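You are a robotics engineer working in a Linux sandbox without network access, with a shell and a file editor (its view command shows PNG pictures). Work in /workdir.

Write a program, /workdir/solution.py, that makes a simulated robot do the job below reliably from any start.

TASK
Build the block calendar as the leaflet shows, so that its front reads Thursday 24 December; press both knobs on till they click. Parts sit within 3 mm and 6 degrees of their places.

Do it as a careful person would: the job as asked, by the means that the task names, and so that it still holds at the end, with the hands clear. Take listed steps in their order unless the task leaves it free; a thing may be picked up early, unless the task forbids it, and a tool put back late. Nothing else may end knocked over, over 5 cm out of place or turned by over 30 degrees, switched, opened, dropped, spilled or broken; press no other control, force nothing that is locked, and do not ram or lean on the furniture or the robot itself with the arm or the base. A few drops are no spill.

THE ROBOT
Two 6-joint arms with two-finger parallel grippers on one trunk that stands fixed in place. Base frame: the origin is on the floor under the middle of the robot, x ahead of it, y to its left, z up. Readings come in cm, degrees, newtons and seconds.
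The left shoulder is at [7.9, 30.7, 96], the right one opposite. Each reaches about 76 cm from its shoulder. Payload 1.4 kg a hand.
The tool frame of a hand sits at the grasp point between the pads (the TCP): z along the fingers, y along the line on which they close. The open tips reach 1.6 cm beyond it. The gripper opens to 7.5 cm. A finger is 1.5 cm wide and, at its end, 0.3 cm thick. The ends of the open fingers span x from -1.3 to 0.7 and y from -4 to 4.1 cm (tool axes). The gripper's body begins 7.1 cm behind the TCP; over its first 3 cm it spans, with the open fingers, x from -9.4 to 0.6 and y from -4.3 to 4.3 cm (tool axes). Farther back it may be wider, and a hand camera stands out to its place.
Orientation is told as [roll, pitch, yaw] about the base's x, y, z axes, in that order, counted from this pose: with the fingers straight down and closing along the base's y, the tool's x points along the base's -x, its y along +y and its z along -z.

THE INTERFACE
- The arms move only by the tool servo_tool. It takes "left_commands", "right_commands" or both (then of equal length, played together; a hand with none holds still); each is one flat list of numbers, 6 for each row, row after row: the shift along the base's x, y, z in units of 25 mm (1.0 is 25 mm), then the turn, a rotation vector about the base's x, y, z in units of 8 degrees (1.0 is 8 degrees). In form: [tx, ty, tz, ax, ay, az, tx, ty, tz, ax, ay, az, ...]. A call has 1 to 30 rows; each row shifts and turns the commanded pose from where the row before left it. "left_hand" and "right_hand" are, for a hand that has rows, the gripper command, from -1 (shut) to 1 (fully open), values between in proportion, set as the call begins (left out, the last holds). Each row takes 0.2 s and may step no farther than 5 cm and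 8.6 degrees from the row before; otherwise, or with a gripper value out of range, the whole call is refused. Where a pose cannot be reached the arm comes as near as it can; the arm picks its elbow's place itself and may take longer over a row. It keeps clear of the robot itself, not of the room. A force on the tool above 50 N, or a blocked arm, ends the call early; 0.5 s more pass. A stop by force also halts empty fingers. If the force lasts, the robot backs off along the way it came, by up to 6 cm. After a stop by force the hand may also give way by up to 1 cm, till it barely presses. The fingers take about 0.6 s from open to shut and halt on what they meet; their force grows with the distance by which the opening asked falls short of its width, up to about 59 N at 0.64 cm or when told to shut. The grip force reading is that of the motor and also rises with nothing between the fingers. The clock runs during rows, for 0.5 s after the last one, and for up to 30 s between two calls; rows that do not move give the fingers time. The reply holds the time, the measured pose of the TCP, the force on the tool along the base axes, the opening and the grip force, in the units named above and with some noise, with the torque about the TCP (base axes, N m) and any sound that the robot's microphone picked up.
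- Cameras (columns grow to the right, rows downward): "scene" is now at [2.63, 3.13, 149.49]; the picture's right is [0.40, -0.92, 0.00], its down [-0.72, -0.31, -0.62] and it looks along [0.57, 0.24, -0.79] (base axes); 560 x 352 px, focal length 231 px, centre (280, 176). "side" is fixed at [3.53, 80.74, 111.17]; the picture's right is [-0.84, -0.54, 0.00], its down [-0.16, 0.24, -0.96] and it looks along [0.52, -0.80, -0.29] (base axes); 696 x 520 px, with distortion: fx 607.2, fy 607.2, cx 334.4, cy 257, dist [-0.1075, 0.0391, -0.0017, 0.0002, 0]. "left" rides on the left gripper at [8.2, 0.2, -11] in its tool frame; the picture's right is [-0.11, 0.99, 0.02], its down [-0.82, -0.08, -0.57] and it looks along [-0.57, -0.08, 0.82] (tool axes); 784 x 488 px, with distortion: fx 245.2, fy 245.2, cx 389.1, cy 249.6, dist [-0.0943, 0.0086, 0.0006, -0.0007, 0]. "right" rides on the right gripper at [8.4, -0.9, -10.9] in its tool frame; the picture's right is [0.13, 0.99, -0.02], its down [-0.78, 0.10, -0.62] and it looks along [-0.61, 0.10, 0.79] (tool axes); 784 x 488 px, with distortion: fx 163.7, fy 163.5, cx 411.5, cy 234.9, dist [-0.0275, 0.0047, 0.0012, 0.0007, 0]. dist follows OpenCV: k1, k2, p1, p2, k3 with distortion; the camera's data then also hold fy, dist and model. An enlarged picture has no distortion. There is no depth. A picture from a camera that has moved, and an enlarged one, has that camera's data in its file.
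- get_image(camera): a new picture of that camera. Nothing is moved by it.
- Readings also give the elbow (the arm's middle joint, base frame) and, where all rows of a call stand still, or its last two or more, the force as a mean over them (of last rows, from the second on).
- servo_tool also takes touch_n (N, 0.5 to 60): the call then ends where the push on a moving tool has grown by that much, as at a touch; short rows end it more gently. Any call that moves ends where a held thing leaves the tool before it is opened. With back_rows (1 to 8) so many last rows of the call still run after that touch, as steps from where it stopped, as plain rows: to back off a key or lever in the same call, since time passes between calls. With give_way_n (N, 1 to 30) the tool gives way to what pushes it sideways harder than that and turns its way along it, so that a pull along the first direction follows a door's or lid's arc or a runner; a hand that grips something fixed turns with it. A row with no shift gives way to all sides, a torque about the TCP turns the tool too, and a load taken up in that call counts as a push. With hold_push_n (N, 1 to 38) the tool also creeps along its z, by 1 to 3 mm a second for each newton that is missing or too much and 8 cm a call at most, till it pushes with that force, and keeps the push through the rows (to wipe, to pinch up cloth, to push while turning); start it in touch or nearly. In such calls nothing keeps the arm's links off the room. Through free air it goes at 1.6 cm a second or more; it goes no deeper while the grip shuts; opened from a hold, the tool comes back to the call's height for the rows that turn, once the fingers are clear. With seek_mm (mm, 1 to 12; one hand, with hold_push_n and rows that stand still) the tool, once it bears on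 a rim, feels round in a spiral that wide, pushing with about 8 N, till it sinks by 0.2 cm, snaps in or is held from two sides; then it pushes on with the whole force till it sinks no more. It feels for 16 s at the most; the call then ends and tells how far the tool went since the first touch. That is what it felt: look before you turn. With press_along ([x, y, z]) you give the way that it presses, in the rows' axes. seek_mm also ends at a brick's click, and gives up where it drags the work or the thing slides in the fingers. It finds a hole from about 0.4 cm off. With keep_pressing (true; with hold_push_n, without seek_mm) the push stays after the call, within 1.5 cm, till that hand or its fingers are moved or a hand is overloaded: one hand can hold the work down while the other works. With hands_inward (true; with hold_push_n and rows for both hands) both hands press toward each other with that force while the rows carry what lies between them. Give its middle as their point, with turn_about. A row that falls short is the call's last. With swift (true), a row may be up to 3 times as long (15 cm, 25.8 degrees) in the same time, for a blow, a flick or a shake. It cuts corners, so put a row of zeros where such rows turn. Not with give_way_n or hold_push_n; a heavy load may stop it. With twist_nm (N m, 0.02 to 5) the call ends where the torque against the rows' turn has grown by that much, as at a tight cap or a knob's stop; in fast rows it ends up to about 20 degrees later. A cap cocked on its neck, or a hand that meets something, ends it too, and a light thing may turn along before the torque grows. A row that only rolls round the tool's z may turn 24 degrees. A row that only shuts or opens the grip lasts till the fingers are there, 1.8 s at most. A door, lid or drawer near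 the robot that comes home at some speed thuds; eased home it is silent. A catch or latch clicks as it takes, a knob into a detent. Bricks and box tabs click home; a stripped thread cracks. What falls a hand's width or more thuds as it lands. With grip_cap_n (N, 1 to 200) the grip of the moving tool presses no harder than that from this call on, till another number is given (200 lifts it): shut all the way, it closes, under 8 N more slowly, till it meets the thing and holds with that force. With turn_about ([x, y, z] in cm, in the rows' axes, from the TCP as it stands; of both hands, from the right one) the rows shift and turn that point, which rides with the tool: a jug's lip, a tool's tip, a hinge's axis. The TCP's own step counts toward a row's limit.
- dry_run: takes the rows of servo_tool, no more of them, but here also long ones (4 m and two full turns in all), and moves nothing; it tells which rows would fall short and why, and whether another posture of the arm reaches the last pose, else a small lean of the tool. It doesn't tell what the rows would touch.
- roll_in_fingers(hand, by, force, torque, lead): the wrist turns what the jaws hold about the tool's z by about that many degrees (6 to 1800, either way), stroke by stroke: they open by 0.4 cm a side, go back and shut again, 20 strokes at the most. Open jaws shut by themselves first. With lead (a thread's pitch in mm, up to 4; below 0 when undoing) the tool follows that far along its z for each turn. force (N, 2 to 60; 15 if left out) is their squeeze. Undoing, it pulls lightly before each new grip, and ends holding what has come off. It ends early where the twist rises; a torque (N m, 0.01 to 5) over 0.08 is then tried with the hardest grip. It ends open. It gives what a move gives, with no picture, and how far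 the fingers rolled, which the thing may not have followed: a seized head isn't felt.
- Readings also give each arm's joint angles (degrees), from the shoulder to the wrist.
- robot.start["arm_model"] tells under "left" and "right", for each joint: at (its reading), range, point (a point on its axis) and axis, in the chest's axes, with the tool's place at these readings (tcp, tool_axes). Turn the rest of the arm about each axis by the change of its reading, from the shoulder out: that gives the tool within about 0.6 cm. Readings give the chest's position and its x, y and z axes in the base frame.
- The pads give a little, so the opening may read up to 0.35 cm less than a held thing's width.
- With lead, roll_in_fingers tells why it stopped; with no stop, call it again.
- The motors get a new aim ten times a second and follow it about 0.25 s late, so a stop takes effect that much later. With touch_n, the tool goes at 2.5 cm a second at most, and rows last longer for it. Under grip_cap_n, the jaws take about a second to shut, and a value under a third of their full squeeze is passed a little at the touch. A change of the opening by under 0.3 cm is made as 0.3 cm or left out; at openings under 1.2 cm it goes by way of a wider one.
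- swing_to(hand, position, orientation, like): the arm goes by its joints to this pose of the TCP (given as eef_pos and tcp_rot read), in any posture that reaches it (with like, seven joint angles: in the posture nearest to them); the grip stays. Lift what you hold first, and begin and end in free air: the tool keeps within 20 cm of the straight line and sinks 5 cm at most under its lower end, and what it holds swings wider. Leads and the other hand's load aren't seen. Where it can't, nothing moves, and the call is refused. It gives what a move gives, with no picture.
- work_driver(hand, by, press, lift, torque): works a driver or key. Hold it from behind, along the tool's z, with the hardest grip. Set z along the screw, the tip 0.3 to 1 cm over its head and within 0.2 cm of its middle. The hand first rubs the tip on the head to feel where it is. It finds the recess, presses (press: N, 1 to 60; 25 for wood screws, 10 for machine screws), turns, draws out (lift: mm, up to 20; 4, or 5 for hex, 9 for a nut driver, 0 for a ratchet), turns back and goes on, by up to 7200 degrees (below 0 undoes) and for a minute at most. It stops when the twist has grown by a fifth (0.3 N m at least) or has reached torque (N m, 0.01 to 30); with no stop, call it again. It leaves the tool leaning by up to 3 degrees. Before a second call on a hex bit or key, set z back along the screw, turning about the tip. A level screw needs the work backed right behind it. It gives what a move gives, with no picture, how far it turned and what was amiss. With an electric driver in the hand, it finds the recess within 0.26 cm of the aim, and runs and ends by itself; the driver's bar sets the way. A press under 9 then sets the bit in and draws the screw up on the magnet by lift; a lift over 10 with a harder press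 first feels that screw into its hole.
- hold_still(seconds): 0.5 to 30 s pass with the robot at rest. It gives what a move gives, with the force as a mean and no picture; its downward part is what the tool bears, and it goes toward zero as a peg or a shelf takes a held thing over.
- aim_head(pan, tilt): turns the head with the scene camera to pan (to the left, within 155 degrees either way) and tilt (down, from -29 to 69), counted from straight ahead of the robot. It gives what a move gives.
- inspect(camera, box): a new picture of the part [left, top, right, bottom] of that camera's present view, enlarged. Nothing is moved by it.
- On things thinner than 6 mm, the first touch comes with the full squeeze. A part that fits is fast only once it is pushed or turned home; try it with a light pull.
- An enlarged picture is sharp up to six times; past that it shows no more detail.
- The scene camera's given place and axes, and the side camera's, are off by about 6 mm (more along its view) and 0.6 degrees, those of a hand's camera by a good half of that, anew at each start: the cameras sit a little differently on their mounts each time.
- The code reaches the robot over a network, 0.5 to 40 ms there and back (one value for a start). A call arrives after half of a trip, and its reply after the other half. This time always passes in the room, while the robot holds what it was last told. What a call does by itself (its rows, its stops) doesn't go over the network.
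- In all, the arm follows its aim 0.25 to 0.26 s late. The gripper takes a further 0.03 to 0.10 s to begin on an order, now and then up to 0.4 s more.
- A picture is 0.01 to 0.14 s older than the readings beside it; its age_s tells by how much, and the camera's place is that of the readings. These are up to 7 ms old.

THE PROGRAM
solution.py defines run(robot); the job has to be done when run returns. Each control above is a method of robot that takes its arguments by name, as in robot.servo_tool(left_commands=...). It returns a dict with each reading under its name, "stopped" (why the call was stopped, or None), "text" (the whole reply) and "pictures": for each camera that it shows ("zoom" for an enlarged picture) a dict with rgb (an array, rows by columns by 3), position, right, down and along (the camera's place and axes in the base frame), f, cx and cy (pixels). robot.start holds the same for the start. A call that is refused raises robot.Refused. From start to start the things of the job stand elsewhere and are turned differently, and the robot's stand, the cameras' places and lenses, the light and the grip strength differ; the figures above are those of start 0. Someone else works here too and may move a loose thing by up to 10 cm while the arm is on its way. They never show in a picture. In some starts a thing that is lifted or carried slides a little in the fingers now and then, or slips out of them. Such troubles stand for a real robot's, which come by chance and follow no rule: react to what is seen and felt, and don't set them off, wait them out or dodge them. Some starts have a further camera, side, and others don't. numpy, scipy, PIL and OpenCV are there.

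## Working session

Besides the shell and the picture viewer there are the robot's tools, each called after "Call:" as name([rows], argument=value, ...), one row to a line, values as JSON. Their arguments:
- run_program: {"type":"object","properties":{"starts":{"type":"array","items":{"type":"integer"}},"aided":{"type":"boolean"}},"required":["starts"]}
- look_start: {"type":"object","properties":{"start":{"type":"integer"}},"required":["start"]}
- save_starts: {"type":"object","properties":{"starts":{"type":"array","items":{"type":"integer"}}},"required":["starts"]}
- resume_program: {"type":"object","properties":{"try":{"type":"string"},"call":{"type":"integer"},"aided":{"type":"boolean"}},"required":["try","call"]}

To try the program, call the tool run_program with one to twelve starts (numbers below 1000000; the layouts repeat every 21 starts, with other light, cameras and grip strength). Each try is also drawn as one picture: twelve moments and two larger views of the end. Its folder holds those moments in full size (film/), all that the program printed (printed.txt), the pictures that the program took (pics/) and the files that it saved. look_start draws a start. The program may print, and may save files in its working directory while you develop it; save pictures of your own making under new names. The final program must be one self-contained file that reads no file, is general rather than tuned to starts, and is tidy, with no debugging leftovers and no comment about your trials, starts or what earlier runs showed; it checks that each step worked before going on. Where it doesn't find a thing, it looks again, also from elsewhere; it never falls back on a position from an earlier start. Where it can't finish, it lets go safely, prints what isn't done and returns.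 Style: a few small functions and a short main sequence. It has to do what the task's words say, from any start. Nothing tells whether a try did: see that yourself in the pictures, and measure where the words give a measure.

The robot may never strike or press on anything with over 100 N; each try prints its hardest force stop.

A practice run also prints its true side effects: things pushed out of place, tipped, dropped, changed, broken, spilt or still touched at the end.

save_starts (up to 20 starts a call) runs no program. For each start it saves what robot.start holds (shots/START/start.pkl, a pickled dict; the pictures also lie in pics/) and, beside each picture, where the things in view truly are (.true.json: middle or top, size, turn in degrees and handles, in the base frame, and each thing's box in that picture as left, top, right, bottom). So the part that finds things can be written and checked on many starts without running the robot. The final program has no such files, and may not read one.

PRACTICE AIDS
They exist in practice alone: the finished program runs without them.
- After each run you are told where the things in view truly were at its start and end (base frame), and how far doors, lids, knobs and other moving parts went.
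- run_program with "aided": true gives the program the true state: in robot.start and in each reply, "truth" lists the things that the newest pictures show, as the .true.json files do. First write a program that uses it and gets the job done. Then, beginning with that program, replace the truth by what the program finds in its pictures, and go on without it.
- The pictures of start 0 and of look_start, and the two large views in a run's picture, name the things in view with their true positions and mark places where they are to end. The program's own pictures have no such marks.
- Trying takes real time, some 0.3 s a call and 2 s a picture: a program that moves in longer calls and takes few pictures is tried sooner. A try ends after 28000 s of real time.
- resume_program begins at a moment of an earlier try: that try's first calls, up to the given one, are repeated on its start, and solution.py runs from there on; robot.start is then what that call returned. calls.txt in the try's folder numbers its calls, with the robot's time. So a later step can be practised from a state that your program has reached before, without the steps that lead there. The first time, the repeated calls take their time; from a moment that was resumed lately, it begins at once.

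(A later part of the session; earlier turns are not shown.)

```bash
cd /workdir && cat src/k_act.py src/l_main.py
```

```text
# ---------------------------------------------------------------- handling

EMPTY = 0.3         # shut fingers that are nearer together than this hold nothing


def travel(bench, arm, T):
    arm.sweep(route(bench, arm, arm.joints(T)))


def park(bench, arms):
    for arm in arms:
        if np.abs(arm.q - PARKED).max() > rad(5):
            arm.sweep(route(bench, arm, PARKED))


def take_bearings(bench, arm, target):
    """Learns where the hand is from the nearest large parts other than its target."""
    camera, marks = inv(arm.camera(bench.belief.x)), {}
    for part in bench.known():
        point = (camera @ part.pose)[:3, 3]
        if part.carrier is None and part is not target and part.shape.size.max() > 3 and norm(point) < 40:
            if unit(point)[2] > 0.7 and not bench.screen(arm, part)(point[None] / bench.scale)[0]:
                marks[part] = norm(point)
    if marks:
        bench.look(arm, sorted(marks, key=marks.get)[:3], 2.5)


def approach(bench, arm, T, target=None):
    """Brings the hand to this pose, with the other arm out of its way."""
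    park(bench, [other for other in bench.arms if other is not arm])
    travel(bench, arm, T)
    take_bearings(bench, arm, target)


def confirm(bench, arm, part, thought):
    """Sees with the hand's camera that the part still lies as it was thought to."""
    if not bench.look(arm, [part], 2.5):
        recognise(bench, arm, part, [thought[:3, 3]])
    if part.T is None or norm(gap(thought, part.pose) / scatter(3.5, 25)) > 1:
        raise Trouble(f"the {part.kind.name} does not lie as it did")


def drag(bench, part):
    """Slides a part that cannot be taken to a handier place, with the shut fingertips hooked behind it."""
    arm, hook, shift = plan_drag(bench, part)
    planned, hook = part.pose, inv(part.pose) @ hook
    top = bench.corners(part)[:, 2].max() - bench.table
    arm.grip(0)
    approach(bench, arm, above(planned @ hook, max(HOVER, top + 2)), part)
    for height in (top + 1.5, top + 0.3):
        confirm(bench, arm, part, planned)
        arm.glide(above(part.pose @ hook, height), 0.3)
    hook, part.T = part.pose @ hook, None
    arm.lower(above(hook, 0.8))
    arm.line(shift @ hook, 0.4, TOUCH / 2)
    arm.glide(above(arm.pose, HOVER), 1)


def pick(bench, part, move):
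    """Looks at the part from close by, takes it and lifts it."""
    arm = move.arm
    arm.grip(wide(move.width))
    planned = part.pose
    approach(bench, arm, above(planned @ move.grip, HOVER), part)
    for height, within in ((2, 0.3), (0, 0.2)):
        confirm(bench, arm, part, planned)
        arm.glide(above(part.pose @ move.grip, height), within)
    if bench.look(arm, [part]) and norm(gap(planned, part.pose)[3:]) < rad(25):
        arm.glide(part.pose @ move.grip, 0.15)
    arm.grip(0)
    if abs(arm.opening + 0.15 - move.width) > 0.4:
        arm.grip(wide(move.width))
        raise Trouble(f"the fingers missed the {part.kind.name}")
    hold(arm, part, move.grip)
    lift, part.home = HOVER + (part.kind.entry if part.home else 0), None
    arm.glide(above(arm.pose, lift), 1, 0.6)
    check_hold(bench, arm)


def hold(arm, part, grip):
    """Notes that the fingers have shut on the part, which centres it and squares it between them."""
    T = inv(arm.pose) @ part.pose @ grip
    square = moved(T, np.append(-T[1, 3] * Y, np.cross(T[:3, 1], Y))) @ inv(grip)
    part.put(arm, lambda x: arm.place(x) @ square, scatter((0.12, 0.04, 0.12), (1.5, 3, 1.5)))
    arm.held = part


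def check_hold(bench, arm):
    if arm.opening < EMPTY or not find_in_hand(bench, arm):
        raise Trouble(f"the {arm.held.kind.name} does not sit in the hand as it did")


def let_go(bench, arm, carrier, expected, by):
    """Opens the fingers by so much and draws them away, level if one is under the part, which should then
    come to rest at the expected pose."""
    part, rolled = arm.held, abs(arm.pose[2, 1]) > 0.5
    drop, held = inv(part.pose) @ expected, inv(arm.pose) @ part.pose
    lean = norm(gap(part.pose, expected)[3:])
    arm.grip(arm.opening + (0.7 if rolled else by))
    part.put(carrier, lambda x: arm.place(x) @ held @ drop, scatter(0.2 + lean, 2 + 15 * lean))
    arm.held = None
    if carrier is None:
        bench.rest(part, expected)
    if rolled:
        arm.line(pose(-2.5 * unit(arm.pose[:3, 2] * (1, 1, 0)) - 0.25 * Z) @ arm.pose, 0.4)
    arm.glide(arm.pose @ pose(-2 * Z), 0.8, 0.4)
    arm.glide(above(arm.pose, HOVER - 1), 1)


def put_down(bench, arm, release, rest):
    """Sets the held part on the table and sees that it lies there."""
    part = arm.held
    approach(bench, arm, holding_at(arm, above(release, HOVER)))
    find_in_hand(bench, arm)
    release, rest = bench.grounded(part, release), bench.grounded(part, rest)
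    arm.glide(holding_at(arm, above(release, 0.8)), 0.3)
    arm.lower(holding_at(arm, release))
    let_go(bench, arm, None, rest, 1.4)
    if not bench.look(arm, [part], 2.5):
        recognise(bench, arm, part, [rest[:3, 3]])


def offset(bench, part, T):
    """How far the part's lower corners are from where they would be at this pose, sideways."""
    corners = part.shape.corners
    low = corners[:, 2] < corners[:, 2].min() + 0.1
    return norm((bench.corners(part) - bench.corners(part, T))[low, :2]).max()


def nearest_side(part, T, reference):
    """Of the poses that look the same as T, the one that is turned least from the reference."""
    sides = T @ spins(part.kind.symmetry if part.kind.symmetry < 3 else 720)
    return sides[norm(gap(reference, sides)[:, 3:]).argmin()]


def seat(bench, arm, home):
    """Brings the held part over its place, lines it up by sight and lowers it in."""
    part, kind = arm.held, arm.held.kind
    sides = spins(kind.symmetry)
    tools = holding_at(arm, pose(np.outer((0, kind.entry), Z))[:, None] @ seat_pose(bench, kind, home) @ sides)
    side = sides[strain(bench, Space(bench, bench.built()), tools, arm.opening)[bench.arms.index(arm)].max(0).argmin()]

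    def goal(height):
        return above(seat_pose(bench, kind, home) @ side, height)

    entry = kind.entry * bench.scale
    top = max(bench.corners(other)[:, 2].max() for other in bench.built())
    clear = max(top - bench.corners(part, goal(0))[:, 2].min(), entry) + 2.5
    travel(bench, arm, holding_at(arm, goal(clear)))
    line_up(bench, arm, lambda: goal(entry + 1.2), 0.3)
    snaps = arm.snaps
    for _ in range(4):
        line_up(bench, arm, lambda: goal(entry + 0.3), 0.09)
        short = arm.lower(holding_at(arm, goal(0)))
        if kind.name == "knob" and short < 0.7:
            arm.press(lambda: arm.snaps > snaps)
        if arm.snaps > snaps if kind.name == "knob" else short < 0.25:
            break
        arm.glide(holding_at(arm, goal(entry + 0.5)), 0.3, 0.5)
    else:
        raise Trouble(f"the {kind.name} does not go home")
    part.home = home
    let_go(bench, arm, bench.plinth, home_pose(bench, home) @ side, 0.5 if kind.home_lean else 0.9)
    bench.look(arm, bench.built(), 1)


def line_up(bench, arm, goal, within):
    """Moves the held part till the hand's camera sees it at its goal above the calendar."""
    part = arm.held
    for _ in range(5):
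        seen = bench.look(arm, [part, *bench.built()], 1)
        if part not in seen or len(seen) < 2:
            raise Trouble(f"the {part.kind.name} and its place are not both in sight")
        if offset(bench, part, goal()) < 1.4 * within and abs(gap(part.pose, goal())[2]) < 0.15 + within:
            return
        arm.glide(holding_at(arm, goal()), within, 0.6)


def in_place(bench, part):
    if part not in bench.built() or part.home is None:
        return False
    miss = gap(part.pose, nearest_side(part, home_pose(bench, part.home), part.pose))
    return norm(miss[:3]) < 0.27 and norm(miss[3:]) < rad(5.5)


# ---------------------------------------------------------------- the job

def survey(bench):
    """Checks the known parts from above, looks for the missing ones and maps the other things."""
    park(bench, bench.arms)
    if bench.built() and not bench.look(bench.head, bench.built()):
        bench.plinth.T = None
    for part in bench.known():
        if part not in bench.built() and not bench.look(bench.head, [part]):
            part.T = None
    top = TopView(bench)
    missing = sorted((part for part in bench.things if part.T is None), key=lambda part: -part.shape.size.prod())
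    if any([recognise(bench, bench.head, part, top.candidates(part.kind)) for part in missing]):
        top = TopView(bench)
    bench.clutter = top.clutter()
    bench.bare = top.top & (bench.clutter == 0)
    return top


def peer(bench, point):
    """Brings a hand's camera over the point. Gives that arm."""
    tools = tools_at(point, 7)
    a, tool = least(strain(bench, Space(bench), tools, 6.0), "no hand can look there")
    bench.arms[a].grip(7.5)
    approach(bench, bench.arms[a], tools[tool])
    return bench.arms[a]


def locate(bench, part):
    """Surveys the table. A knob's ends are told apart from close by, and a missing part is sought from the hands."""
    bare = survey(bench).bare
    if part.T is not None and part.kind.name == "knob" and part.carrier is None:
        recognise(bench, peer(bench, part.pose[:3, 3]), part, [part.pose[:3, 3]], 2)
    lookouts = [above(other.pose, 8)[:3, 3] + 8 * X for other in bench.built()[:1]]
    lookouts += [np.array([x, y, bench.table + 8]) for x, y in ((28, 18), (28, -18), (46, 32), (46, -32))]
    for point in lookouts:
        if part.T is None:
            with contextlib.suppress(Trouble):
                arm = peer(bench, point)
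                recognise(bench, arm, part, hidden_candidates(bench, arm, part.kind, bare))
    if part.T is None or bench.plinth.T is None:
        raise Trouble(f"the {(part if part.T is None else bench.plinth).kind.name} is nowhere to be seen")


def handle(bench, part):
    """Takes the part one move further. Tells whether it is where it belongs."""
    taken = [other.home for other in bench.built() if other is not part]
    home = next((home for home in part.kind.homes if home not in taken), None)
    move = plan_part(bench, part, home) if home else plan_plinth(bench)
    if move is None:
        drag(bench, part)
        return False
    if move.arm:
        pick(bench, part, move)
        if move.release is None:
            seat(bench, move.arm, home)
        else:
            put_down(bench, move.arm, move.release, move.rest)
    return in_place(bench, part) if home else part.T is not None


def free_hands(bench):
    """Lifts the hands clear and puts down what they still hold."""
    for arm in bench.arms:
        arm.note(bench.robot.hold_still(seconds=1))
        if arm.held and arm.opening < EMPTY:
            arm.held.T = arm.held.carrier = arm.held = None
        if arm.pose[2, 3] < bench.table + 14:
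            with contextlib.suppress(Trouble):
                arm.glide(above(arm.pose, HOVER), 2)
        if arm.held:
            rest = plan_setting_aside(bench, arm)
            put_down(bench, arm, rest, rest)


def install(bench, part):
    """Finds the part and moves it on till it is in its place."""
    for moves in range(8):
        if not moves or part.T is None:
            locate(bench, part)
        done = handle(bench, part)
        bench.remember()
        if done:
            return
    raise Trouble(f"the {part.kind.name} does not get to its place")


def clear_view(bench):
    """Draws the arms up and swings them aside."""
    for arm in bench.arms:
        arm.sweep([np.append(arm.q[0], PARKED[1:]), PARKED])


def persist(bench, step, *arguments):
    """Takes the step, and takes it afresh with empty hands whenever it fails. Tells whether it has worked."""
    for bench.setbacks in range(8):
        try:
            free_hands(bench)
            step(bench, *arguments)
            return True
        except (Trouble, bench.robot.Refused) as trouble:
            print(f"Setback: {trouble}")
            bench.doubt()
    return False


def run(robot):
    bench = Bench(robot)
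    persist(bench, clear_view)
    for part in bench.parts:
        if not persist(bench, install, part):
            break
    persist(bench, survey)
    undone = [part.kind.name for part in bench.parts[1:] if not in_place(bench, part)]
    print(f"Not done: {', '.join(undone)}." if undone else "The calendar reads Thursday 24 December.")
```

```bash
cd /workdir && cat src/h_bench.py src/i_survey.py
```

```text
# ---------------------------------------------------------------- the bench: looking at things

CORNER, CELL, GRID = np.array([0.0, -84.0]), 0.4, (230, 420)     # the map of the table
TALLEST = 30        # no thing on the table is taken to be higher
MATCH = 0.55        # the share of its lines that must show for a part to count as seen again
SURE_MATCH = 0.73   # and for it to count as found
LEGIBLE = 0.5       # how well a print must agree to count as read


class Bench:
    """The robot, the table and the parts."""

    def __init__(self, robot):
        self.robot, self.belief = robot, Belief()
        self.sizes = self.belief.add([1.5, 0.05], [robot.start["chest position"][2] - 22, 0.98])
        self.arms = [Arm(robot, self.belief, name) for name in ("left", "right")]
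        robot.aim_head(pan=0, tilt=58)
        robot.hold_still(seconds=0.5)
        self.head = Head(self.belief, robot.get_image(camera="scene")["pictures"]["scene"])
        self.parts = [Part(self.belief, kind) for kind in kit() for _ in kind.homes or [None]]
        self.plinth, self.things = self.parts[0], [*self.parts, Part(self.belief, holder())]
        self.clutter, self.bare = np.zeros(GRID), np.zeros(GRID, bool)
        self.memories, self.setbacks = [], 0
        for arm in self.arms:
            self.look_at_fingers(arm)
        self.remember()

    @property
    def table(self):
        return self.belief.x[self.sizes][0]

    @property
    def scale(self):
        return self.belief.x[self.sizes][1]

    def whim(self, shape):
        """Costs by chance, so that a plan that keeps failing is not chosen for ever."""
        return max(self.setbacks - 1, 0) * np.random.default_rng(self.setbacks).exponential(2, shape)

    def known(self):
        return [part for part in self.things if part.T is not None
                and (part.carrier is not self.plinth or self.plinth.T is not None)]

    def built(self):
        return [part for part in self.known() if self.plinth in (part, part.carrier)]

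    def sized(self, T):
        """The map from a shape's nominal cm to the room, for a part at this pose."""
        return T @ np.diag([self.scale] * 3 + [1])

    def corners(self, part, T=None):
        return apply(self.sized(part.pose if T is None else T), part.shape.corners)

    def grounded(self, part, T):
        """The pose raised or lowered till the part touches the table."""
        return pose((self.table - self.corners(part, T)[..., 2].min(-1))[..., None] * Z) @ T

    def rest(self, part, T):
        """Notes that the part lies on the table the way that this pose is turned."""
        up = unit(T[2, :3] * (np.abs(T[2, :3]) > 0.2))
        height = -(part.shape.corners @ up).min()
        now, rates = self.belief.linear(lambda x: pose(-(x[..., self.sizes] @ (1, height))[..., None] * Z) @ part.place(x))
        tilt = rad(4 if part.kind.symmetry > 2 else 0.1)
        information = np.diag([0, 0, 0.01 ** -2, tilt ** -2, tilt ** -2, 0])
        miss = np.append(-now[:3, 3], np.cross(now[:3, :3] @ up, Z))
        self.belief.learn(rates, information, information @ miss)

    def suppose(self, eye, part, T):
        """Takes the part to lie on the table about where the eye would see this pose."""
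        seen = inv(eye.camera(self.belief.x)) @ T
        part.put(None, lambda x: eye.camera(x) @ seen, scatter(0.3 + part.shape.size.max() / 30, (10, 10, 8)))
        part.home = None
        self.belief.spread[part.slot, part.slot][:3, :3] += np.outer(*[T[:3, 3] - eye.camera(self.belief.x)[:3, 3]] * 2)
        self.rest(part, T)

    def remember(self):
        """Keeps what is now known of the table, the arms and the cameras."""
        rig = slice(self.plinth.slot.start)
        self.memories.append((self.belief.x[rig].copy(), self.belief.spread[rig, rig].copy()))

    def doubt(self):
        """Goes back to what was last kept, since a wrong sighting may have spoilt what has been learnt since."""
        belief, count = self.belief, self.plinth.slot.start
        seen = {part: inv(self.head.camera(belief.x)) @ part.pose for part in self.known() if part.carrier is None}
        belief.x[:count], spread = self.memories.pop() if len(self.memories) > 1 else self.memories[0]
        belief.spread = block_diag(spread, belief.spread[count:, count:])
        for part, T in seen.items():
            self.suppose(self.head, part, self.head.camera(belief.x) @ T)

    def overlaps(self, part):
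        """Whether the part's middle lies in another part."""
        return any(other.shape.distance(apply(inv(self.sized(other.pose)), part.pose[None, :3, 3]))[0] < 0.2
                   for other in self.known() if other is not part and other.carrier is None)

    def snap(self, eye, points, finest=50):
        """An enlarged picture of these points, with at most so many pixels to the cm."""
        lens, points = eye.lens, apply(inv(eye.camera(self.belief.x)), points)
        size = np.array(lens["rgb"].shape[1::-1])
        matrix = np.array([[lens["f"], 0, lens["cx"]], [0, lens.get("fy", lens["f"]), lens["cy"]], [0, 0, 1]])
        rays = np.clip(points / np.maximum(points[:, 2:], 1), -1.5, 1.5)
        pixels = cv2.projectPoints(rays, np.zeros(3), np.zeros(3), matrix, np.array(lens.get("dist", [0] * 5), float))[0]
        low, high = pixels[:, 0].min(0), pixels[:, 0].max(0)
        zoom = min(*(size / (high - low + 1)), finest * np.median(points[:, 2]) / lens["f"])
        half = size / np.clip(zoom, 1.2, 6) / 2
        middle = np.clip((low + high) / 2, half, size - half)
        reply = self.robot.inspect(camera=eye.name, box=np.append(middle - half, middle + half).tolist())
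        return View(reply["pictures"]["zoom"])

    def screen(self, eye, part):
        """A test of which points, given in the camera's axes and nominal cm, other things hide."""
        camera = self.sized(eye.camera(self.belief.x))
        covers = [(self.sized(other.pose), other.shape.solids, 0.0) for other in self.known() if other is not part]
        covers += [(arm.pose, hand_solids(arm.opening), 0.08) for arm in self.arms]
        covers = [(inv(T) @ camera, solids, margin) for T, solids, margin in covers]
        return lambda points: np.any([solid.hides(apply(T, points), T[:3, 3], margin)
                                      for T, solids, margin in covers for solid in solids], axis=0)

    def sighting(self, eye, part):
        """The part's pose in the camera's axes and nominal cm, with its rates."""
        def place(x):
            T = inv(eye.camera(x)) @ part.place(x)
            T[..., :3, 3] /= x[..., self.sizes][..., 1:] + x[..., part.bulk]
            return T
        return self.belief.linear(place)

    def fit(self, eye, view, part):
        """The part's best pose in the view near where it is thought to be, or None if it is out of sight."""
        prior, rates = self.sighting(eye, part)
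        upset = rates[:, part.slot] * part.upset()
        spread = rates @ self.belief.spread @ rates.T + upset @ upset.T + np.diag(scatter(0.05, 0.3) ** 2)
        fit = fit_shape(view, part.shape, prior, spread, self.screen(eye, part))
        return fit if fit and fit.share > 0.15 else None

    def measure(self, eye, view, part):
        """Learns from the view where the part is and which faces it shows. Tells whether it was there."""
        fit, (prior, rates) = self.fit(eye, view, part), self.sighting(eye, part)
        if fit is None:
            return False
        leeway = norm(gap(prior, fit.T)[:3]) + np.sqrt(np.trace(rates[:3] @ self.belief.spread @ rates[:3].T))
        if fit.match < np.interp(leeway, (0.5, 1.2), (MATCH, SURE_MATCH)):
            return False
        evidence = weigh_fit(fit, prior, view, part.shape)
        if self.belief.weigh(rates, *evidence)[2] > 20:
            self.belief.loosen(part.slot, part.upset())
        if self.belief.weigh(rates, *evidence)[2] > 60:
            return False
        self.belief.learn(rates, *evidence)
        if part.shape.lettering:
            scores = read_print(view, part.shape.lettering, fit.T, self.screen(eye, part))
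            if scores.max() > max(scores[0] + 0.2, LEGIBLE):
                part.T = part.T @ part.shape.lettering.turns[scores.argmax()]
        return True

    def look(self, eye, parts, border=1.5):
        """Takes one picture of the parts and measures them. Gives those that it found."""
        if eye in self.arms:
            self.belief.loosen(eye.play, 0.3 * PLAY)
        points = np.concatenate([self.corners(part) for part in parts])
        view = self.snap(eye, np.concatenate([points + border * way for way in (X, Y, Z, -X, -Y, -Z)]))
        for part in parts:
            if part.carrier is not self.plinth:
                self.belief.loosen(part.slot, 0.04 * part.upset())
        return [part for part in sorted(parts, key=lambda part: -part.shape.size.max()) if self.measure(eye, view, part)]

    def look_at_fingers(self, arm):
        """Learns how the hand's camera sits from where it sees the fingertips."""
        solids = hand_solids(arm.opening)
        tips = Shape(rounded=solids[:2])
        view = self.snap(arm, apply(arm.pose, 1.4 * tips.corners))
        prior, rates = self.belief.linear(lambda x: inv(arm.camera(x)) @ arm.place(x))
        fit = fit_shape(view, tips, prior, np.diag(scatter(0.5, 0.35) ** 2), lambda p: apply(inv(prior), p)[:, 2] < -0.6)
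        if fit is not None and fit.match > MATCH:
            self.belief.learn(rates, *weigh_fit(fit, prior, view, tips))

    def heights(self, without=()):
        """The map of how high things stand on the table."""
        heights = self.clutter.copy()
        for part in self.known():
            if part not in without and part.carrier not in self.arms:
                for solid in part.shape.solids:
                    corners = apply(self.sized(part.pose), solid.corners)
                    heights = np.maximum(heights, footprint(corners) * (corners[:, 2].max() - self.table))
        chest = footprint(box((0, 15.8), 92, 0.1).corners)
        return np.maximum(heights, chest * (self.arms[0].chain.points[1, 2] - 6.5 - self.table))


def place_of(cells):
    return CORNER + (cells + 0.5) * CELL


def footprint(points):
    cells = cv2.convexHull(np.int32(((points[:, :2] - CORNER) / CELL - 0.5)[:, ::-1] * 16))
    return cv2.fillConvexPoly(np.zeros(GRID, np.uint8), cells, 1, shift=4)


def weigh_fit(fit, prior, view, shape):
    """A fit's information and pull on the prior pose, less for what blur and a rough model can feign."""
    blur = 0.4 * norm(fit.T[:3, 3]) / view.f + (0.02 if shape.size.max() < 3 else 0.004 + 0.1 * shape.bevel)
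    depth = np.append(fit.T[:3, 3], (0, 0, 0)) * 2 * blur / shape.size.max()
    floor = np.diag(np.repeat([blur, 3 * blur / shape.size.max()], 3) ** 2) + np.outer(depth, depth)
    soften = inv(np.eye(6) + fit.information @ floor)
    return soften @ fit.information, soften @ (fit.information @ gap(prior, fit.T) + fit.pull)


class Space:
    """How far places above the table are from the things on it."""

    def __init__(self, bench, without=()):
        self.table, heights = bench.table, bench.heights(without)
        flat = np.array([cv2.distanceTransform(np.uint8(heights <= level * CELL), cv2.DIST_L2, 5) for level in range(100)])
        flat = np.minimum(flat, 30) ** 2
        squares = flat.copy()
        for up in range(1, 30):
            np.minimum(squares[up:], flat[:-up] + up ** 2, out=squares[up:])
        self.field = (np.sqrt(squares) - 0.5) * CELL

    def distance(self, points):
        cells = ((points - np.append(CORNER, self.table)) / CELL).astype(np.int32)
        x, y, z = (np.clip(cells[..., k], 0, count - 1) for k, count in enumerate((*GRID, len(self.field))))
        return self.field[z, x, y]

    def clearance(self, arm, q, opening):
        middles, radii = arm.balls(q, opening)
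        return (self.distance(middles) - radii).min(-1)


# ---------------------------------------------------------------- mapping the table and finding the parts

OPPONENTS = np.float32([(1, 0, 0), (-1, -1, 1), (0, 1, 0)])     # from red, green, blue to redder, bluer, brighter


def likeness(colours, kind):
    return np.exp(-norm((colours - kind.colour) / (0.2 + abs(kind.colour[0]) / 3, 0.45, 0.8)) ** 2)


class TopView:
    """The table's plane as the scene camera shows it, on the cells of the map."""

    def __init__(self, bench):
        self.bench, self.eye = bench, bench.head.camera(bench.belief.x)[:3, 3]
        image, middle = self.mosaic(), np.s_[150:330, 270:570]
        usual = np.median(image[middle], (0, 1))
        colours = (image - usual)[..., :3] @ OPPONENTS
        like = (norm(cv2.medianBlur(colours, 5)[..., :2]) < 0.065) & (colours[..., 2] > -0.9)
        even = like & (image[..., 3] < 0.002 + 2.2 * usual[3])
        labels = ndimage.label(ndimage.binary_opening(even, np.ones((11, 11))))[0]
        table = labels == 1 + np.bincount(labels[middle].ravel())[1:].argmax()
        table = ndimage.binary_dilation(table, None, 20, ndimage.binary_opening(even, np.ones((3, 3))))
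        self.colours, self.bare = colours[::2, ::2], ndimage.binary_dilation(table, np.ones((3, 3)), 2, like)[::2, ::2]
        self.top = ndimage.binary_erosion(footprint(place_of(np.argwhere(self.bare))), iterations=2)

    def mosaic(self):
        """The logarithms of the colours and the strength of the edges, two pixels to a cell."""
        bench, image = self.bench, np.zeros((2 * GRID[0], 2 * GRID[1], 4), np.float32)
        corners = np.float32([(100, 200), (100, 600), (400, 200), (400, 600)])
        points = np.insert(place_of((corners - 0.5) / 2), 2, bench.table, 1)
        for x, y in itertools.product((66, 35), (-54, 54, -18, 18)):
            view = bench.snap(bench.head, box(34, 34, 1).corners + (x, y, bench.table), 8)
            logs = np.log(view.smooth + 8)
            edges = np.hypot(*np.gradient(logs - cv2.GaussianBlur(logs, (0, 0), 1.5), axis=(0, 1))).mean(-1)
            pixels = view.pixels(apply(inv(bench.head.camera(bench.belief.x)), points))
            warp = cv2.getPerspectiveTransform(np.float32(pixels), corners[:, ::-1].copy())
            cv2.warpPerspective(np.dstack([logs, cv2.GaussianBlur(edges, (0, 0), 0.8)]), warp, image.shape[1::-1],
                                image, borderMode=cv2.BORDER_TRANSPARENT)
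        return image

    def strange(self, margin):
        """The cells that show neither the bare table nor a known part."""
        hidden = np.zeros(GRID, np.uint8)
        for part in self.bench.known():
            for solid in part.shape.solids:
                rays = apply(self.bench.sized(part.pose), solid.corners) - self.eye
                hidden |= footprint(self.eye + rays * (self.bench.table - self.eye[2]) / rays[:, 2:])
        return self.top & ~self.bare & ~ndimage.binary_dilation(hidden, iterations=margin)

    def candidates(self, kind):
        """Places amid bare table where a patch of the kind's colour shows."""
        strange, size = self.strange(2), kind.shape.size.max()
        around = cv2.blur(np.float32(self.top & ~strange), (int((size + 8) / CELL),) * 2)
        return patches(self.bench, self.eye, kind, strange * likeness(self.colours, kind), around - 0.9 / size)

    def clutter(self):
        """How high other things can be. Small ones are as high as a column can rise with no bare table showing
        behind it. All else counts as tall, and so does what the shoulders hide."""
        standing, heights = ndimage.binary_opening(self.strange(3), np.ones((3, 3))), np.zeros(GRID)
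        things = ndimage.label(standing)[0]
        areas = np.bincount(things.ravel(), standing.ravel())[things] * CELL ** 2
        tall = ndimage.binary_dilation(areas > 20, iterations=3)
        tall |= ndimage.binary_dilation(tall, iterations=20) & ~self.top
        for side in (-1, 1):
            tall |= footprint(box((0, 22), (side * 54, side * 84), 1).corners) > 0
        foot = tuple(((self.eye[:2] - CORNER) / CELL)[::-1])
        for height in range(1, 7):
            heights[standing] = height
            warp = cv2.getRotationMatrix2D(foot, 0, 1 - height / (self.eye[2] - self.bench.table))
            standing &= cv2.warpAffine(np.uint8(self.bare), warp, GRID[::-1]) == 0
        return np.maximum(heights, TALLEST * tall)


def patches(bench, eye, kind, like, trust):
    """Where parts of this kind would lie to give these patches on the map, the likeliest first."""
    merit = cv2.GaussianBlur(like, (0, 0), kind.shape.size.max() / 4 / CELL)
    merit *= (merit == ndimage.maximum_filter(merit, 7)) * trust
    cells = np.argwhere(merit > 0.01)
    points = np.insert(place_of(cells[np.argsort(-merit[tuple(cells.T)])[:6]]), 2, bench.table, 1)
    return points + (eye - points) * kind.shape.size[2] / 2 / (eye[2] - bench.table)


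def lying_poses(bench, part, point):
    """The poses, unlike in their outlines, in which the part can lie on the table at this point."""
    poses = bench.grounded(part, pose(point) @ (spins(24) @ part.kind.rests[:, None]).reshape(-1, 4, 4))
    unlike = {frozenset(map(tuple, (bench.corners(part, T) + 0.001).round(1))): T for T in poses[::-1]}
    return list(unlike.values())


def likeliest(bench, eye, view, shape, poses, shifts, count=5):
    """Of all the poses with all the shifts, those at which the shape's lines lie nearest to the view's edges."""
    camera, ranking = inv(eye.camera(bench.belief.x)), []
    for T in poses:
        seen = camera @ T
        seen[:3, 3] /= bench.scale
        outline = Outline(view, shape, seen, lambda points: np.zeros(len(points), bool))
        if outline.share > 0.5:
            points = apply(seen, outline.points[outline.few]) + (shifts @ camera[:3, :3].T / bench.scale)[:, None]
            costs = outline.misfit(view.pixels(points), (0.2 + shape.size.max() / 30) * view.f / seen[2, 3])
            ranking.append((costs.min(), pose(shifts[costs.argmin()]) @ T))
    return [T for _, T in sorted(ranking, key=lambda entry: entry[0])[:count]]


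def against_table(view, colours):
    """Colours compared with that of the table, which fills most of the view."""
    return np.log((colours + 8) / (np.percentile(view.smooth[::6, ::6], 65, (0, 1)) + 8)) @ OPPONENTS


def colour_seen(view, shape, T):
    corners = shape.solids[0].corners
    inside = np.random.default_rng(0).dirichlet(np.full(len(corners), 3 / len(corners)), 200) @ corners
    return against_table(view, np.median(sample(view.smooth, view.pixels(apply(T, inside))), 0))


def lattice(reach):
    return np.array(list(itertools.product(*[np.arange(-reach, reach + 0.1, 0.25)] * 2, [0])))


def convincing(bench, eye, view, part, fit):
    """Whether the lines, the colour and the print all speak for the part."""
    lettering = part.shape.lettering
    return (fit.share > 0.4 and fit.match > SURE_MATCH and not bench.overlaps(part)
            and likeness(colour_seen(view, part.shape, fit.T), part.kind) > 0.08
            and (not lettering or read_print(view, lettering, fit.T, bench.screen(eye, part)).max() > LEGIBLE))


def recognise(bench, eye, part, points, reach=3.0):
    """Looks for the part near each of the points, lying on the table in any way. Tells whether it was found."""
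    finds = []
    for point in points:
        view = bench.snap(eye, point + box(*[part.shape.size.max() + 2 * reach] * 2, 4).corners)
        for T in likeliest(bench, eye, view, part.shape, lying_poses(bench, part, point), lattice(reach)):
            bench.suppose(eye, part, T)
            fit = bench.fit(eye, view, part)
            if fit and convincing(bench, eye, view, part, fit):
                lines = part.shape.lines(inv(fit.T)[:3, 3])[2].sum() * fit.share
                finds.append((fit.match * lines ** 0.3, fit.match, T, view))
        if any(find[1] > 0.88 for find in finds):
            break
    if finds:
        _, _, T, view = max(finds, key=lambda find: find[0])
        bench.suppose(eye, part, T)
    if not finds or not bench.measure(eye, view, part):
        part.T = None
    return part.T is not None


def hidden_candidates(bench, arm, kind, bare):
    """Places that the scene camera does not see bare and where the hand's camera sees the kind's colour."""
    camera = arm.camera(bench.belief.x)
    view = bench.snap(arm, apply(camera, box(30, 20, (12, 13)).corners))
    points = apply(inv(camera), np.insert(place_of(np.moveaxis(np.indices(GRID), 0, -1)), 2, bench.table, -1))
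    like = likeness(against_table(view, sample(view.smooth, view.pixels(points))), kind)
    return patches(bench, camera[:3, 3], kind, like * (view.shows(points) & ~bare & (norm(points) < 45)), 0.2)


def find_in_hand(bench, arm):
    """Measures how the held part sits, even if it has slid or turned between the pads. Tells whether it was seen."""
    part = arm.held
    if bench.look(arm, [part]):
        return True
    view = bench.snap(arm, part.pose[:3, 3] + box(*[part.shape.size.max() + 3] * 3).corners)
    poses = moved(part.pose, np.outer(rad(np.arange(-42, 43, 6)), np.append((0, 0, 0), arm.pose[:3, 1])))
    for T in likeliest(bench, arm, view, part.shape, poses, lattice(2) @ arm.pose[:3, [0, 2, 1]].T, 3):
        before, part.T = part.T, moved(inv(arm.pose) @ T, -bench.belief.x[part.slot])
        bench.belief.loosen(part.slot, part.upset())
        if bench.measure(arm, view, part):
            return True
        part.T = before
    return False
```

```bash
cd /workdir && cat src/j_plan.py src/f_state.py
```

```text
# ---------------------------------------------------------------- planning grips and places

HOVER = 4.5         # how far above a grip or a place the hand stops to look
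HANDLING = 4.0      # what one more pick and place costs in a plan

Move = collections.namedtuple("Move", "arm grip width release rest")


def grips_of(bench, kind):
    """Tool poses in the part's axes at which the hand can hold it, with their widths and risks."""
    found = []
    for (axis, point, width, risk), side in itertools.product(kind.grips, (-1, 1)):
        T = pose(np.multiply(point, bench.scale))
        ahead = X if axis[2] else -Z
        T[:3, :3] = np.stack([np.cross(side * axis, ahead), side * axis, ahead], 1)
        grips = T @ pose(turn=np.outer(rad(np.arange(0, 360, 7.5)), Y)) @ pose((-0.1, 0, -kind.depth))
        hand = apply(grips, hand_balls(width * bench.scale + 0.6)[0]) / bench.scale
        fits = apply(bench.sized(inv(grips)), kind.shape.corners)[..., 2].min(-1) > -5.3
        fits &= kind.shape.distance(hand).min(-1) > 0.2
        found += [(grip, width * bench.scale, risk) for grip in grips[fits]]
    return [np.array(column) for column in zip(*found)]


def wide(width):
    """How far the fingers open to take a thing of this width."""
    return np.minimum(width + 1.6, 7.5)


def strain(bench, space, tools, widths):
    """For each arm, how awkward it is to come down to these tool poses; infinite where it cannot."""
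    costs = np.full((len(bench.arms), *tools.shape[:-2]), np.inf)
    widths = np.broadcast_to(widths, tools.shape[:-2])
    middles, radii = hand_balls(0)
    radii = radii + 0.06 * norm(middles * (1, 0, 1) - (0, 0, 1.6))
    for width in np.unique(widths):
        chosen = (widths == width) & (tools[..., 2, 2] < -0.3)
        low = (tools[chosen][:, 2, :3] @ hand_balls(width + 0.4)[0].T - radii).min(-1) + tools[chosen][:, 2, 3]
        chosen[chosen] = low > bench.table + 0.03
        T = tools[chosen]
        for arm, cost in zip(bench.arms, costs):
            if len(T):
                q, room = arm.solve(T)
                room = np.minimum(room, arm.solve(above(T, HOVER))[1])
                clear = np.zeros(len(T))
                if (room > rad(6)).any():
                    clear[room > rad(6)] = space.clearance(arm, q[room > rad(6)], wide(width))
                awkward = 2 * (1 + T[:, 2, 2]) + 3 * np.exp(-np.maximum(room, 0) / rad(10)) + 3 * np.exp(-clear / 0.6)
                cost[chosen] = np.where(clear > 0.2, awkward + 0.2 * np.abs(q[:, 5]) + np.abs(T[:, 2, 1]), np.inf)
    return costs


def grip_costs(bench, space, kind, poses, grips, widths):
    """The strain of each grip (arms, poses, grips), on the best of the part's like sides, and which that is."""
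    grips = spins(kind.symmetry)[:, None] @ grips
    costs = np.concatenate([strain(bench, space, some[:, None, None] @ grips, widths)
                            for some in np.array_split(poses, 1 + len(poses) * grips.size // 2000000)], 1)
    return costs.min(2), costs.argmin(2)


def elbow_room(bench, space):
    """For each cell of the map, how far it is from things and from the end of the bare table."""
    return np.minimum(space.field[0], cv2.distanceTransform(np.uint8(bench.bare), cv2.DIST_L2, 5) * CELL)


def spare_room(bench, room, part, poses):
    """How much bare table the part has round it at these poses."""
    points = np.concatenate([part.shape.edges[::3, 0], part.shape.solids[0].corners])
    cells = ((apply(bench.sized(poses), points)[..., :2] - CORNER) / CELL).astype(int)
    return room[tuple(np.moveaxis(np.clip(cells, 0, np.subtract(GRID, 1)), -1, 0))].min(-1)


def free_spots(bench, room, radius, count, apart):
    """Places with this much bare table round them, the handiest first."""
    cells = np.argwhere(room > radius)
    points = place_of(cells)
    reach = np.array([norm(points - arm.chain.points[0, :2]) for arm in bench.arms])
    merit = np.minimum(room[tuple(cells.T)], radius + 5) - 0.4 * np.abs(reach.min(0) - 38) - 0.25 * reach.max(0)
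    merit[points[:, 0] < 24] = -np.inf
    spots = []
    while len(spots) < count and np.isfinite(merit).any():
        spots.append(np.append(points[merit.argmax()], 0))
        merit[norm(points - spots[-1][:2]) < apart] = -np.inf
    return np.array(spots).reshape(-1, 3)


def home_pose(bench, home):
    return bench.plinth.pose @ pose(np.multiply(home, bench.scale))


def seat_pose(bench, kind, home):
    """The pose in which the part is let go at its place."""
    edge = pose(-kind.shape.size * (0, 0.5, 0.5) * bench.scale)
    return home_pose(bench, home) @ edge @ pose(turn=rad(kind.home_lean) * X) @ inv(edge)


def plan_part(bench, part, home):
    """The first move of the easiest way home, by way of the table if need be. Its release is None if it gets there."""
    kind, space = part.kind, Space(bench, [part])
    grips, widths, risks = grips_of(bench, kind)
    taking, sides = grip_costs(bench, Space(bench, bench.built()) if part.carrier else space, kind, part.pose[None], grips, widths)
    seats = pose(np.outer((0, kind.entry), Z)) @ seat_pose(bench, kind, home)
    seating = grip_costs(bench, Space(bench, [part, *bench.built()]), kind, seats, grips, widths)[0].max(1)
    square = (np.abs(grips[:, 1, 1]) > 0.9) & (grips[:, 2, 2] < -0.9) & (risks == 0)
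    seating += np.where(square, 20 * (1 + grips[:, 2, 2]), np.inf)
    onward, releases = seating, [None]
    spots = free_spots(bench, elbow_room(bench, space), norm(kind.shape.size[:2]) / 2 + 1.5, 10, 7)
    if (taking[:, 0] + seating).min() > HANDLING + 2 and len(spots):
        leans = pose(turn=rad([0 * X, *kind.leans, *np.negative(kind.leans)]))
        turned_at = (pose(spots)[:, None] @ spins(12)).reshape(-1, 1, 1, 4, 4)
        releases = bench.grounded(part, turned_at @ leans @ kind.rests[:, None]).reshape(-1, len(leans), 4, 4)
        costs = np.concatenate([strain(bench, space, some[:, :, None] @ grips, widths)
                                for some in np.split(releases, len(spots))], 1)
        extra = HANDLING + risks + 7 * norm(gap(leans[0], leans))[:, None] ** 2
        for _ in range(3):
            by_table = costs + extra + (costs[:, :, 0] + onward[:, None]).min((0, 2))[:, None, None]
            onward = np.minimum(seating, by_table.min((1, 2)))
    total = taking[:, 0] + onward + bench.whim(onward.shape)
    if not np.isfinite(total.min()):
        return None
    a, g = np.unravel_index(total.argmin(), total.shape)
    side = spins(kind.symmetry)[sides[a, 0, g]]
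    if seating[a, g] <= onward[a, g]:
        return Move(bench.arms[a], side @ grips[g], widths[g], None, None)
    spot, lean = np.unravel_index(by_table[a, :, :, g].argmin(), releases.shape[:2])
    return Move(bench.arms[a], side @ grips[g], widths[g], releases[spot, lean] @ inv(side), releases[spot, 0] @ inv(side))


def site_costs(bench, space, sites):
    """How hard it is to build on the plinth at these poses. It is best if both arms reach and it faces the robot."""
    seats = [seat_pose(bench, part.kind, home) @ pose(part.kind.depth * Z)
             for part in (bench.parts[1], bench.parts[5], bench.parts[7]) for home in part.kind.homes]
    tools = sites[:, None, None] @ (inv(bench.plinth.pose) @ seats)[:, None] @ spins(2) @ pose(turn=np.pi * Y)
    costs = strain(bench, space, tools, 4.2).min(3).max(2)
    return 3 * costs.min(0) + 3 * np.minimum(costs.max(0), 3.5) + (1 - sites[:, 0, 1])


def plan_plinth(bench):
    """The move that brings the plinth to the best site. Its arm is None if the plinth stands well as it is."""
    part, space = bench.plinth, Space(bench, [bench.plinth])
    grips, widths, risks = grips_of(bench, part.kind)
    taking = grip_costs(bench, space, part.kind, part.pose[None], grips, widths)[0]
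    taking += risks + bench.whim(taking.shape)
    room = elbow_room(bench, space)
    sites = bench.grounded(part, (pose(free_spots(bench, room, 5.5, 60, 3))[:, None] @ spins(24)).reshape(-1, 4, 4))
    spare = spare_room(bench, room, part, sites)
    sites, spare = sites[spare > 1.5], spare[spare > 1.5]
    building = site_costs(bench, Space(bench, bench.parts), np.concatenate([[part.pose], sites]))
    total = taking + grip_costs(bench, space, part.kind, sites, grips, widths)[0]
    total = 0.5 * total + (building[1:] + 6 * np.exp(-spare / 2))[:, None]
    if np.isfinite(building[0]) and building[0] < total.min(initial=np.inf) + 2:
        return Move(None, None, None, None, None)
    if not np.isfinite(total.min(initial=np.inf)):
        return None
    a, site, g = np.unravel_index(total.argmin(), total.shape)
    return Move(bench.arms[a], grips[g], widths[g], sites[site], sites[site])


def tools_at(tips, back=0.0):
    """For each place of the fingertips, tool poses that lean every way and stand so far back from it."""
    leans = np.array([20 * Y, 35 * Y, 25 * X, 40 * X, 50 * X, 57 * X])
    leans = pose(turn=rad([0 * X, *leans, *-leans]))
    tools = spins(24)[:, None] @ leans @ pose((-0.3, 0, 1.6 + back), np.pi * Y)
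    return pose(tips)[..., None, :, :] @ tools.reshape(-1, 4, 4)


def least(costs, lack):
    """The index of the least cost."""
    if not np.isfinite(costs).any():
        raise Trouble(lack)
    return np.unravel_index(costs.argmin(), costs.shape)


def plan_drag(bench, part):
    """The drag through its middle after which the part is easiest to take: the arm, its first pose and the shift."""
    space, middle = Space(bench, [part]), part.pose[:3, 3]
    contacts, along = Solid(bench.corners(part)).outline(middle + 1e3 * Z, 80)
    contacts[:, 2], ways = bench.table + 0.6, unit((middle - contacts) * (1, 1, 0))
    square = np.abs(dot(ways, along)) < 0.6
    tools = tools_at((contacts - 1.1 * ways)[square])
    hooking = strain(bench, space, tools, 0.0)
    easiest = np.hstack(np.argsort(hooking + bench.whim(hooking.shape))[..., :6])
    tools = np.take_along_axis(tools, easiest[..., None, None], 1)
    shifts = pose(ways[square, None] * np.arange(0, 11, 2)[:, None])
    dragging = np.maximum.accumulate(strain(bench, space, shifts[:, :, None] @ tools[:, None], 0.0), 2)
    ends = shifts @ part.pose
    spare = spare_room(bench, elbow_room(bench, space), part, ends)
    taking = grip_costs(bench, space, part.kind, ends.reshape(-1, 4, 4), *grips_of(bench, part.kind)[:2])[0].min((0, 2))
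    reach = np.min([norm(ends[..., :2, 3] - arm.chain.points[0, :2]) for arm in bench.arms], 0)
    outcome = np.minimum(taking, 6).reshape(reach.shape) + 0.6 * np.abs(reach - 40) + 5 * np.exp(-spare)
    useless = (outcome >= outcome[0, 0]) | (reach > max(reach[0, 0], 52))
    useless |= np.minimum.accumulate(spare, 1) < min(spare[0, 0], 0.5)
    a, way, length, tool = least(0.4 * dragging + np.where(useless, np.inf, outcome)[..., None],
                                 f"neither hand gets at the {part.kind.name}")
    return bench.arms[a], tools[way, tool], shifts[way, length]


def plan_setting_aside(bench, arm):
    """The handiest pose on the table for the part that the hand holds."""
    part, space = arm.held, Space(bench)
    spots = free_spots(bench, elbow_room(bench, space), part.shape.size.max() / 2 + 1.5, 20, 6)
    rests = bench.grounded(part, (pose(spots)[:, None, None] @ spins(12)[:, None] @ part.kind.rests).reshape(-1, 4, 4))
    costs = strain(bench, space, holding_at(arm, rests), arm.opening)[bench.arms.index(arm)]
    return rests[least(costs, f"there is no room for the {part.kind.name}")]


def holding_at(arm, T):
    """The tool pose that brings the held part to this pose."""
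    return T @ inv(arm.held.pose) @ arm.pose


def route(bench, arm, goal):
    """Postures that take the arm and what it holds to the goal, clear of all things."""
    chain, chance, space = arm.chain, np.random.default_rng(0), Space(bench)
    ends = np.array([arm.q, goal])
    lifts = np.repeat([0, 3, 6, 10, 15, 22, 30], 20)
    vias = chain.inverse(pose(lifts[:, None, None] * Z) @ chain.forward(ends))[0]
    stray = np.tile(np.linspace(0, 1, 20), 7)[:, None, None] * chance.random((len(vias), 2, 1))
    vias += stray * ((PARKED - vias) * (0, 1, 1, 1, 1, 0) + chance.normal(size=vias.shape) * rad([15, 8, 8, 8, 8, 30]))
    vias = np.clip(vias, chain.limits[:, 0] + rad([5, 5, 30, 5, 5, 5]), chain.limits[:, 1] - rad(5))
    stops = np.concatenate([np.broadcast_to(arm.q, (len(vias), 1, 6)), vias, np.broadcast_to(goal, (len(vias), 1, 6))], 1)
    q = np.concatenate([np.linspace(stops[:, k], stops[:, k + 1], count, axis=1) for k, count in enumerate((12, 36, 12))], 1)
    middles, radii = arm.balls(q, arm.opening)
    tools = chain.forward(q)
    if arm.held:
        load = apply(inv(arm.pose), bench.corners(arm.held))
        load = chance.dirichlet(np.full(len(load), 0.6 / len(load)), 60) @ load
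        middles, radii = np.concatenate([middles, apply(tools, load)], -2), np.append(radii, np.full(len(load), 0.3))
    clear = (np.minimum(space.distance(middles), middles[..., 2] - bench.table) - radii).min(-1)
    tips = tools[..., :3, 3]
    wanted = np.minimum(2.5, np.minimum(*(clear[:, [k]] + 0.3 * norm(tips - tips[:, [k]]) for k in (0, -1))))
    lack = np.maximum(wanted - clear, 0).max(1)
    best = np.argmin(norm(np.diff(stops, axis=1)).sum(1) + 4 * lack)
    if lack[best] > 1.8:
        raise Trouble(f"the {arm.name} arm has no clear way")
    return stops[best, 1:]


# ---------------------------------------------------------------- what is known of the robot and the parts

class Trouble(Exception):
    """A step has not worked; the caller looks afresh and tries again."""


def scatter(shift, turn):
    """Standard deviations of a pose, from cm and degrees."""
    return np.append(np.broadcast_to(shift, 3), rad(np.broadcast_to(turn, 3)))


class Belief:
    """A Kalman filter over all that is uncertain: the arms' errors, the cameras, the table and the parts."""

    def __init__(self):
        self.x, self.spread = np.zeros(0), np.zeros((0, 0))

    def add(self, deviations, values=0.0):
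        slot = slice(len(self.x), len(self.x) + len(deviations))
        self.x = np.append(self.x, np.broadcast_to(values, len(deviations)))
        self.spread = np.pad(self.spread, (0, len(deviations)))
        self.loosen(slot, deviations)
        return slot

    def loosen(self, slot, deviations):
        self.spread[slot, slot] += np.diag(np.square(deviations))

    def rewrite(self, slot, rates, values):
        """Gives the slot new values that depend on the old state by these rates."""
        change = np.eye(len(self.x))
        change[slot], self.x[slot] = rates, values
        self.spread = change @ self.spread @ change.T

    def linear(self, place):
        """The pose that a function of the state gives, and its rates of change."""
        poses = place(self.x + 1e-5 * np.eye(len(self.x) + 1, len(self.x), -1))
        return poses[0], gap(poses[0], poses[1:]).T / 1e-5

    def weigh(self, rates, information, pull):
        """What a measured pose would change: the state, its spread, and how surprising that is."""
        shared = self.spread @ rates.T
        gain = inv(np.eye(6) + information @ rates @ shared)
        step = shared @ gain @ pull
        return step, shared @ gain @ information @ shared.T, gain @ pull @ rates @ step

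    def learn(self, rates, information, pull):
        step, shrink, _ = self.weigh(rates, information, pull)
        self.x, self.spread = self.x + step, self.spread - (shrink + shrink.T) / 2


class Part:
    """One part. It rides on a hand, on the plinth or on nothing; T is None while its place is unknown."""

    def __init__(self, belief, kind):
        self.belief, self.kind, self.shape = belief, kind, kind.shape
        self.slot = belief.add(np.zeros(6))
        self.bulk = belief.add([0.05 / self.shape.size.max()])
        self.T = self.carrier = self.home = None

    def place(self, x):
        T = moved(self.T, x[..., self.slot])
        return T if self.carrier is None else self.carrier.place(x) @ T

    @property
    def pose(self):
        return self.place(self.belief.x)

    def put(self, carrier, place, deviations):
        """From now on it rides on the carrier, at about this place (a function of the state)."""
        T, rates = self.belief.linear(place if carrier is None else lambda x: inv(carrier.place(x)) @ place(x))
        self.T, self.carrier = T, carrier
        self.belief.rewrite(self.slot, rates, 0)
        self.belief.loosen(self.slot, deviations)

    def upset(self):
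        """How far it may have moved unnoticed."""
        if isinstance(self.carrier, Arm):
            return scatter((0.35, 0.05, 0.35), (1.5, 7, 1.5))
        return scatter(0.15, 3) if self.carrier else scatter((0.3, 0.3, 0), (0, 0, 4))


class Head:
    """The scene camera."""

    name = "scene"

    def __init__(self, belief, picture):
        self.lens, self.T = picture, camera_pose(picture)
        self.slot = belief.add(scatter(0.6, 0.6))

    def camera(self, x):
        return moved(self.T, x[..., self.slot])
```

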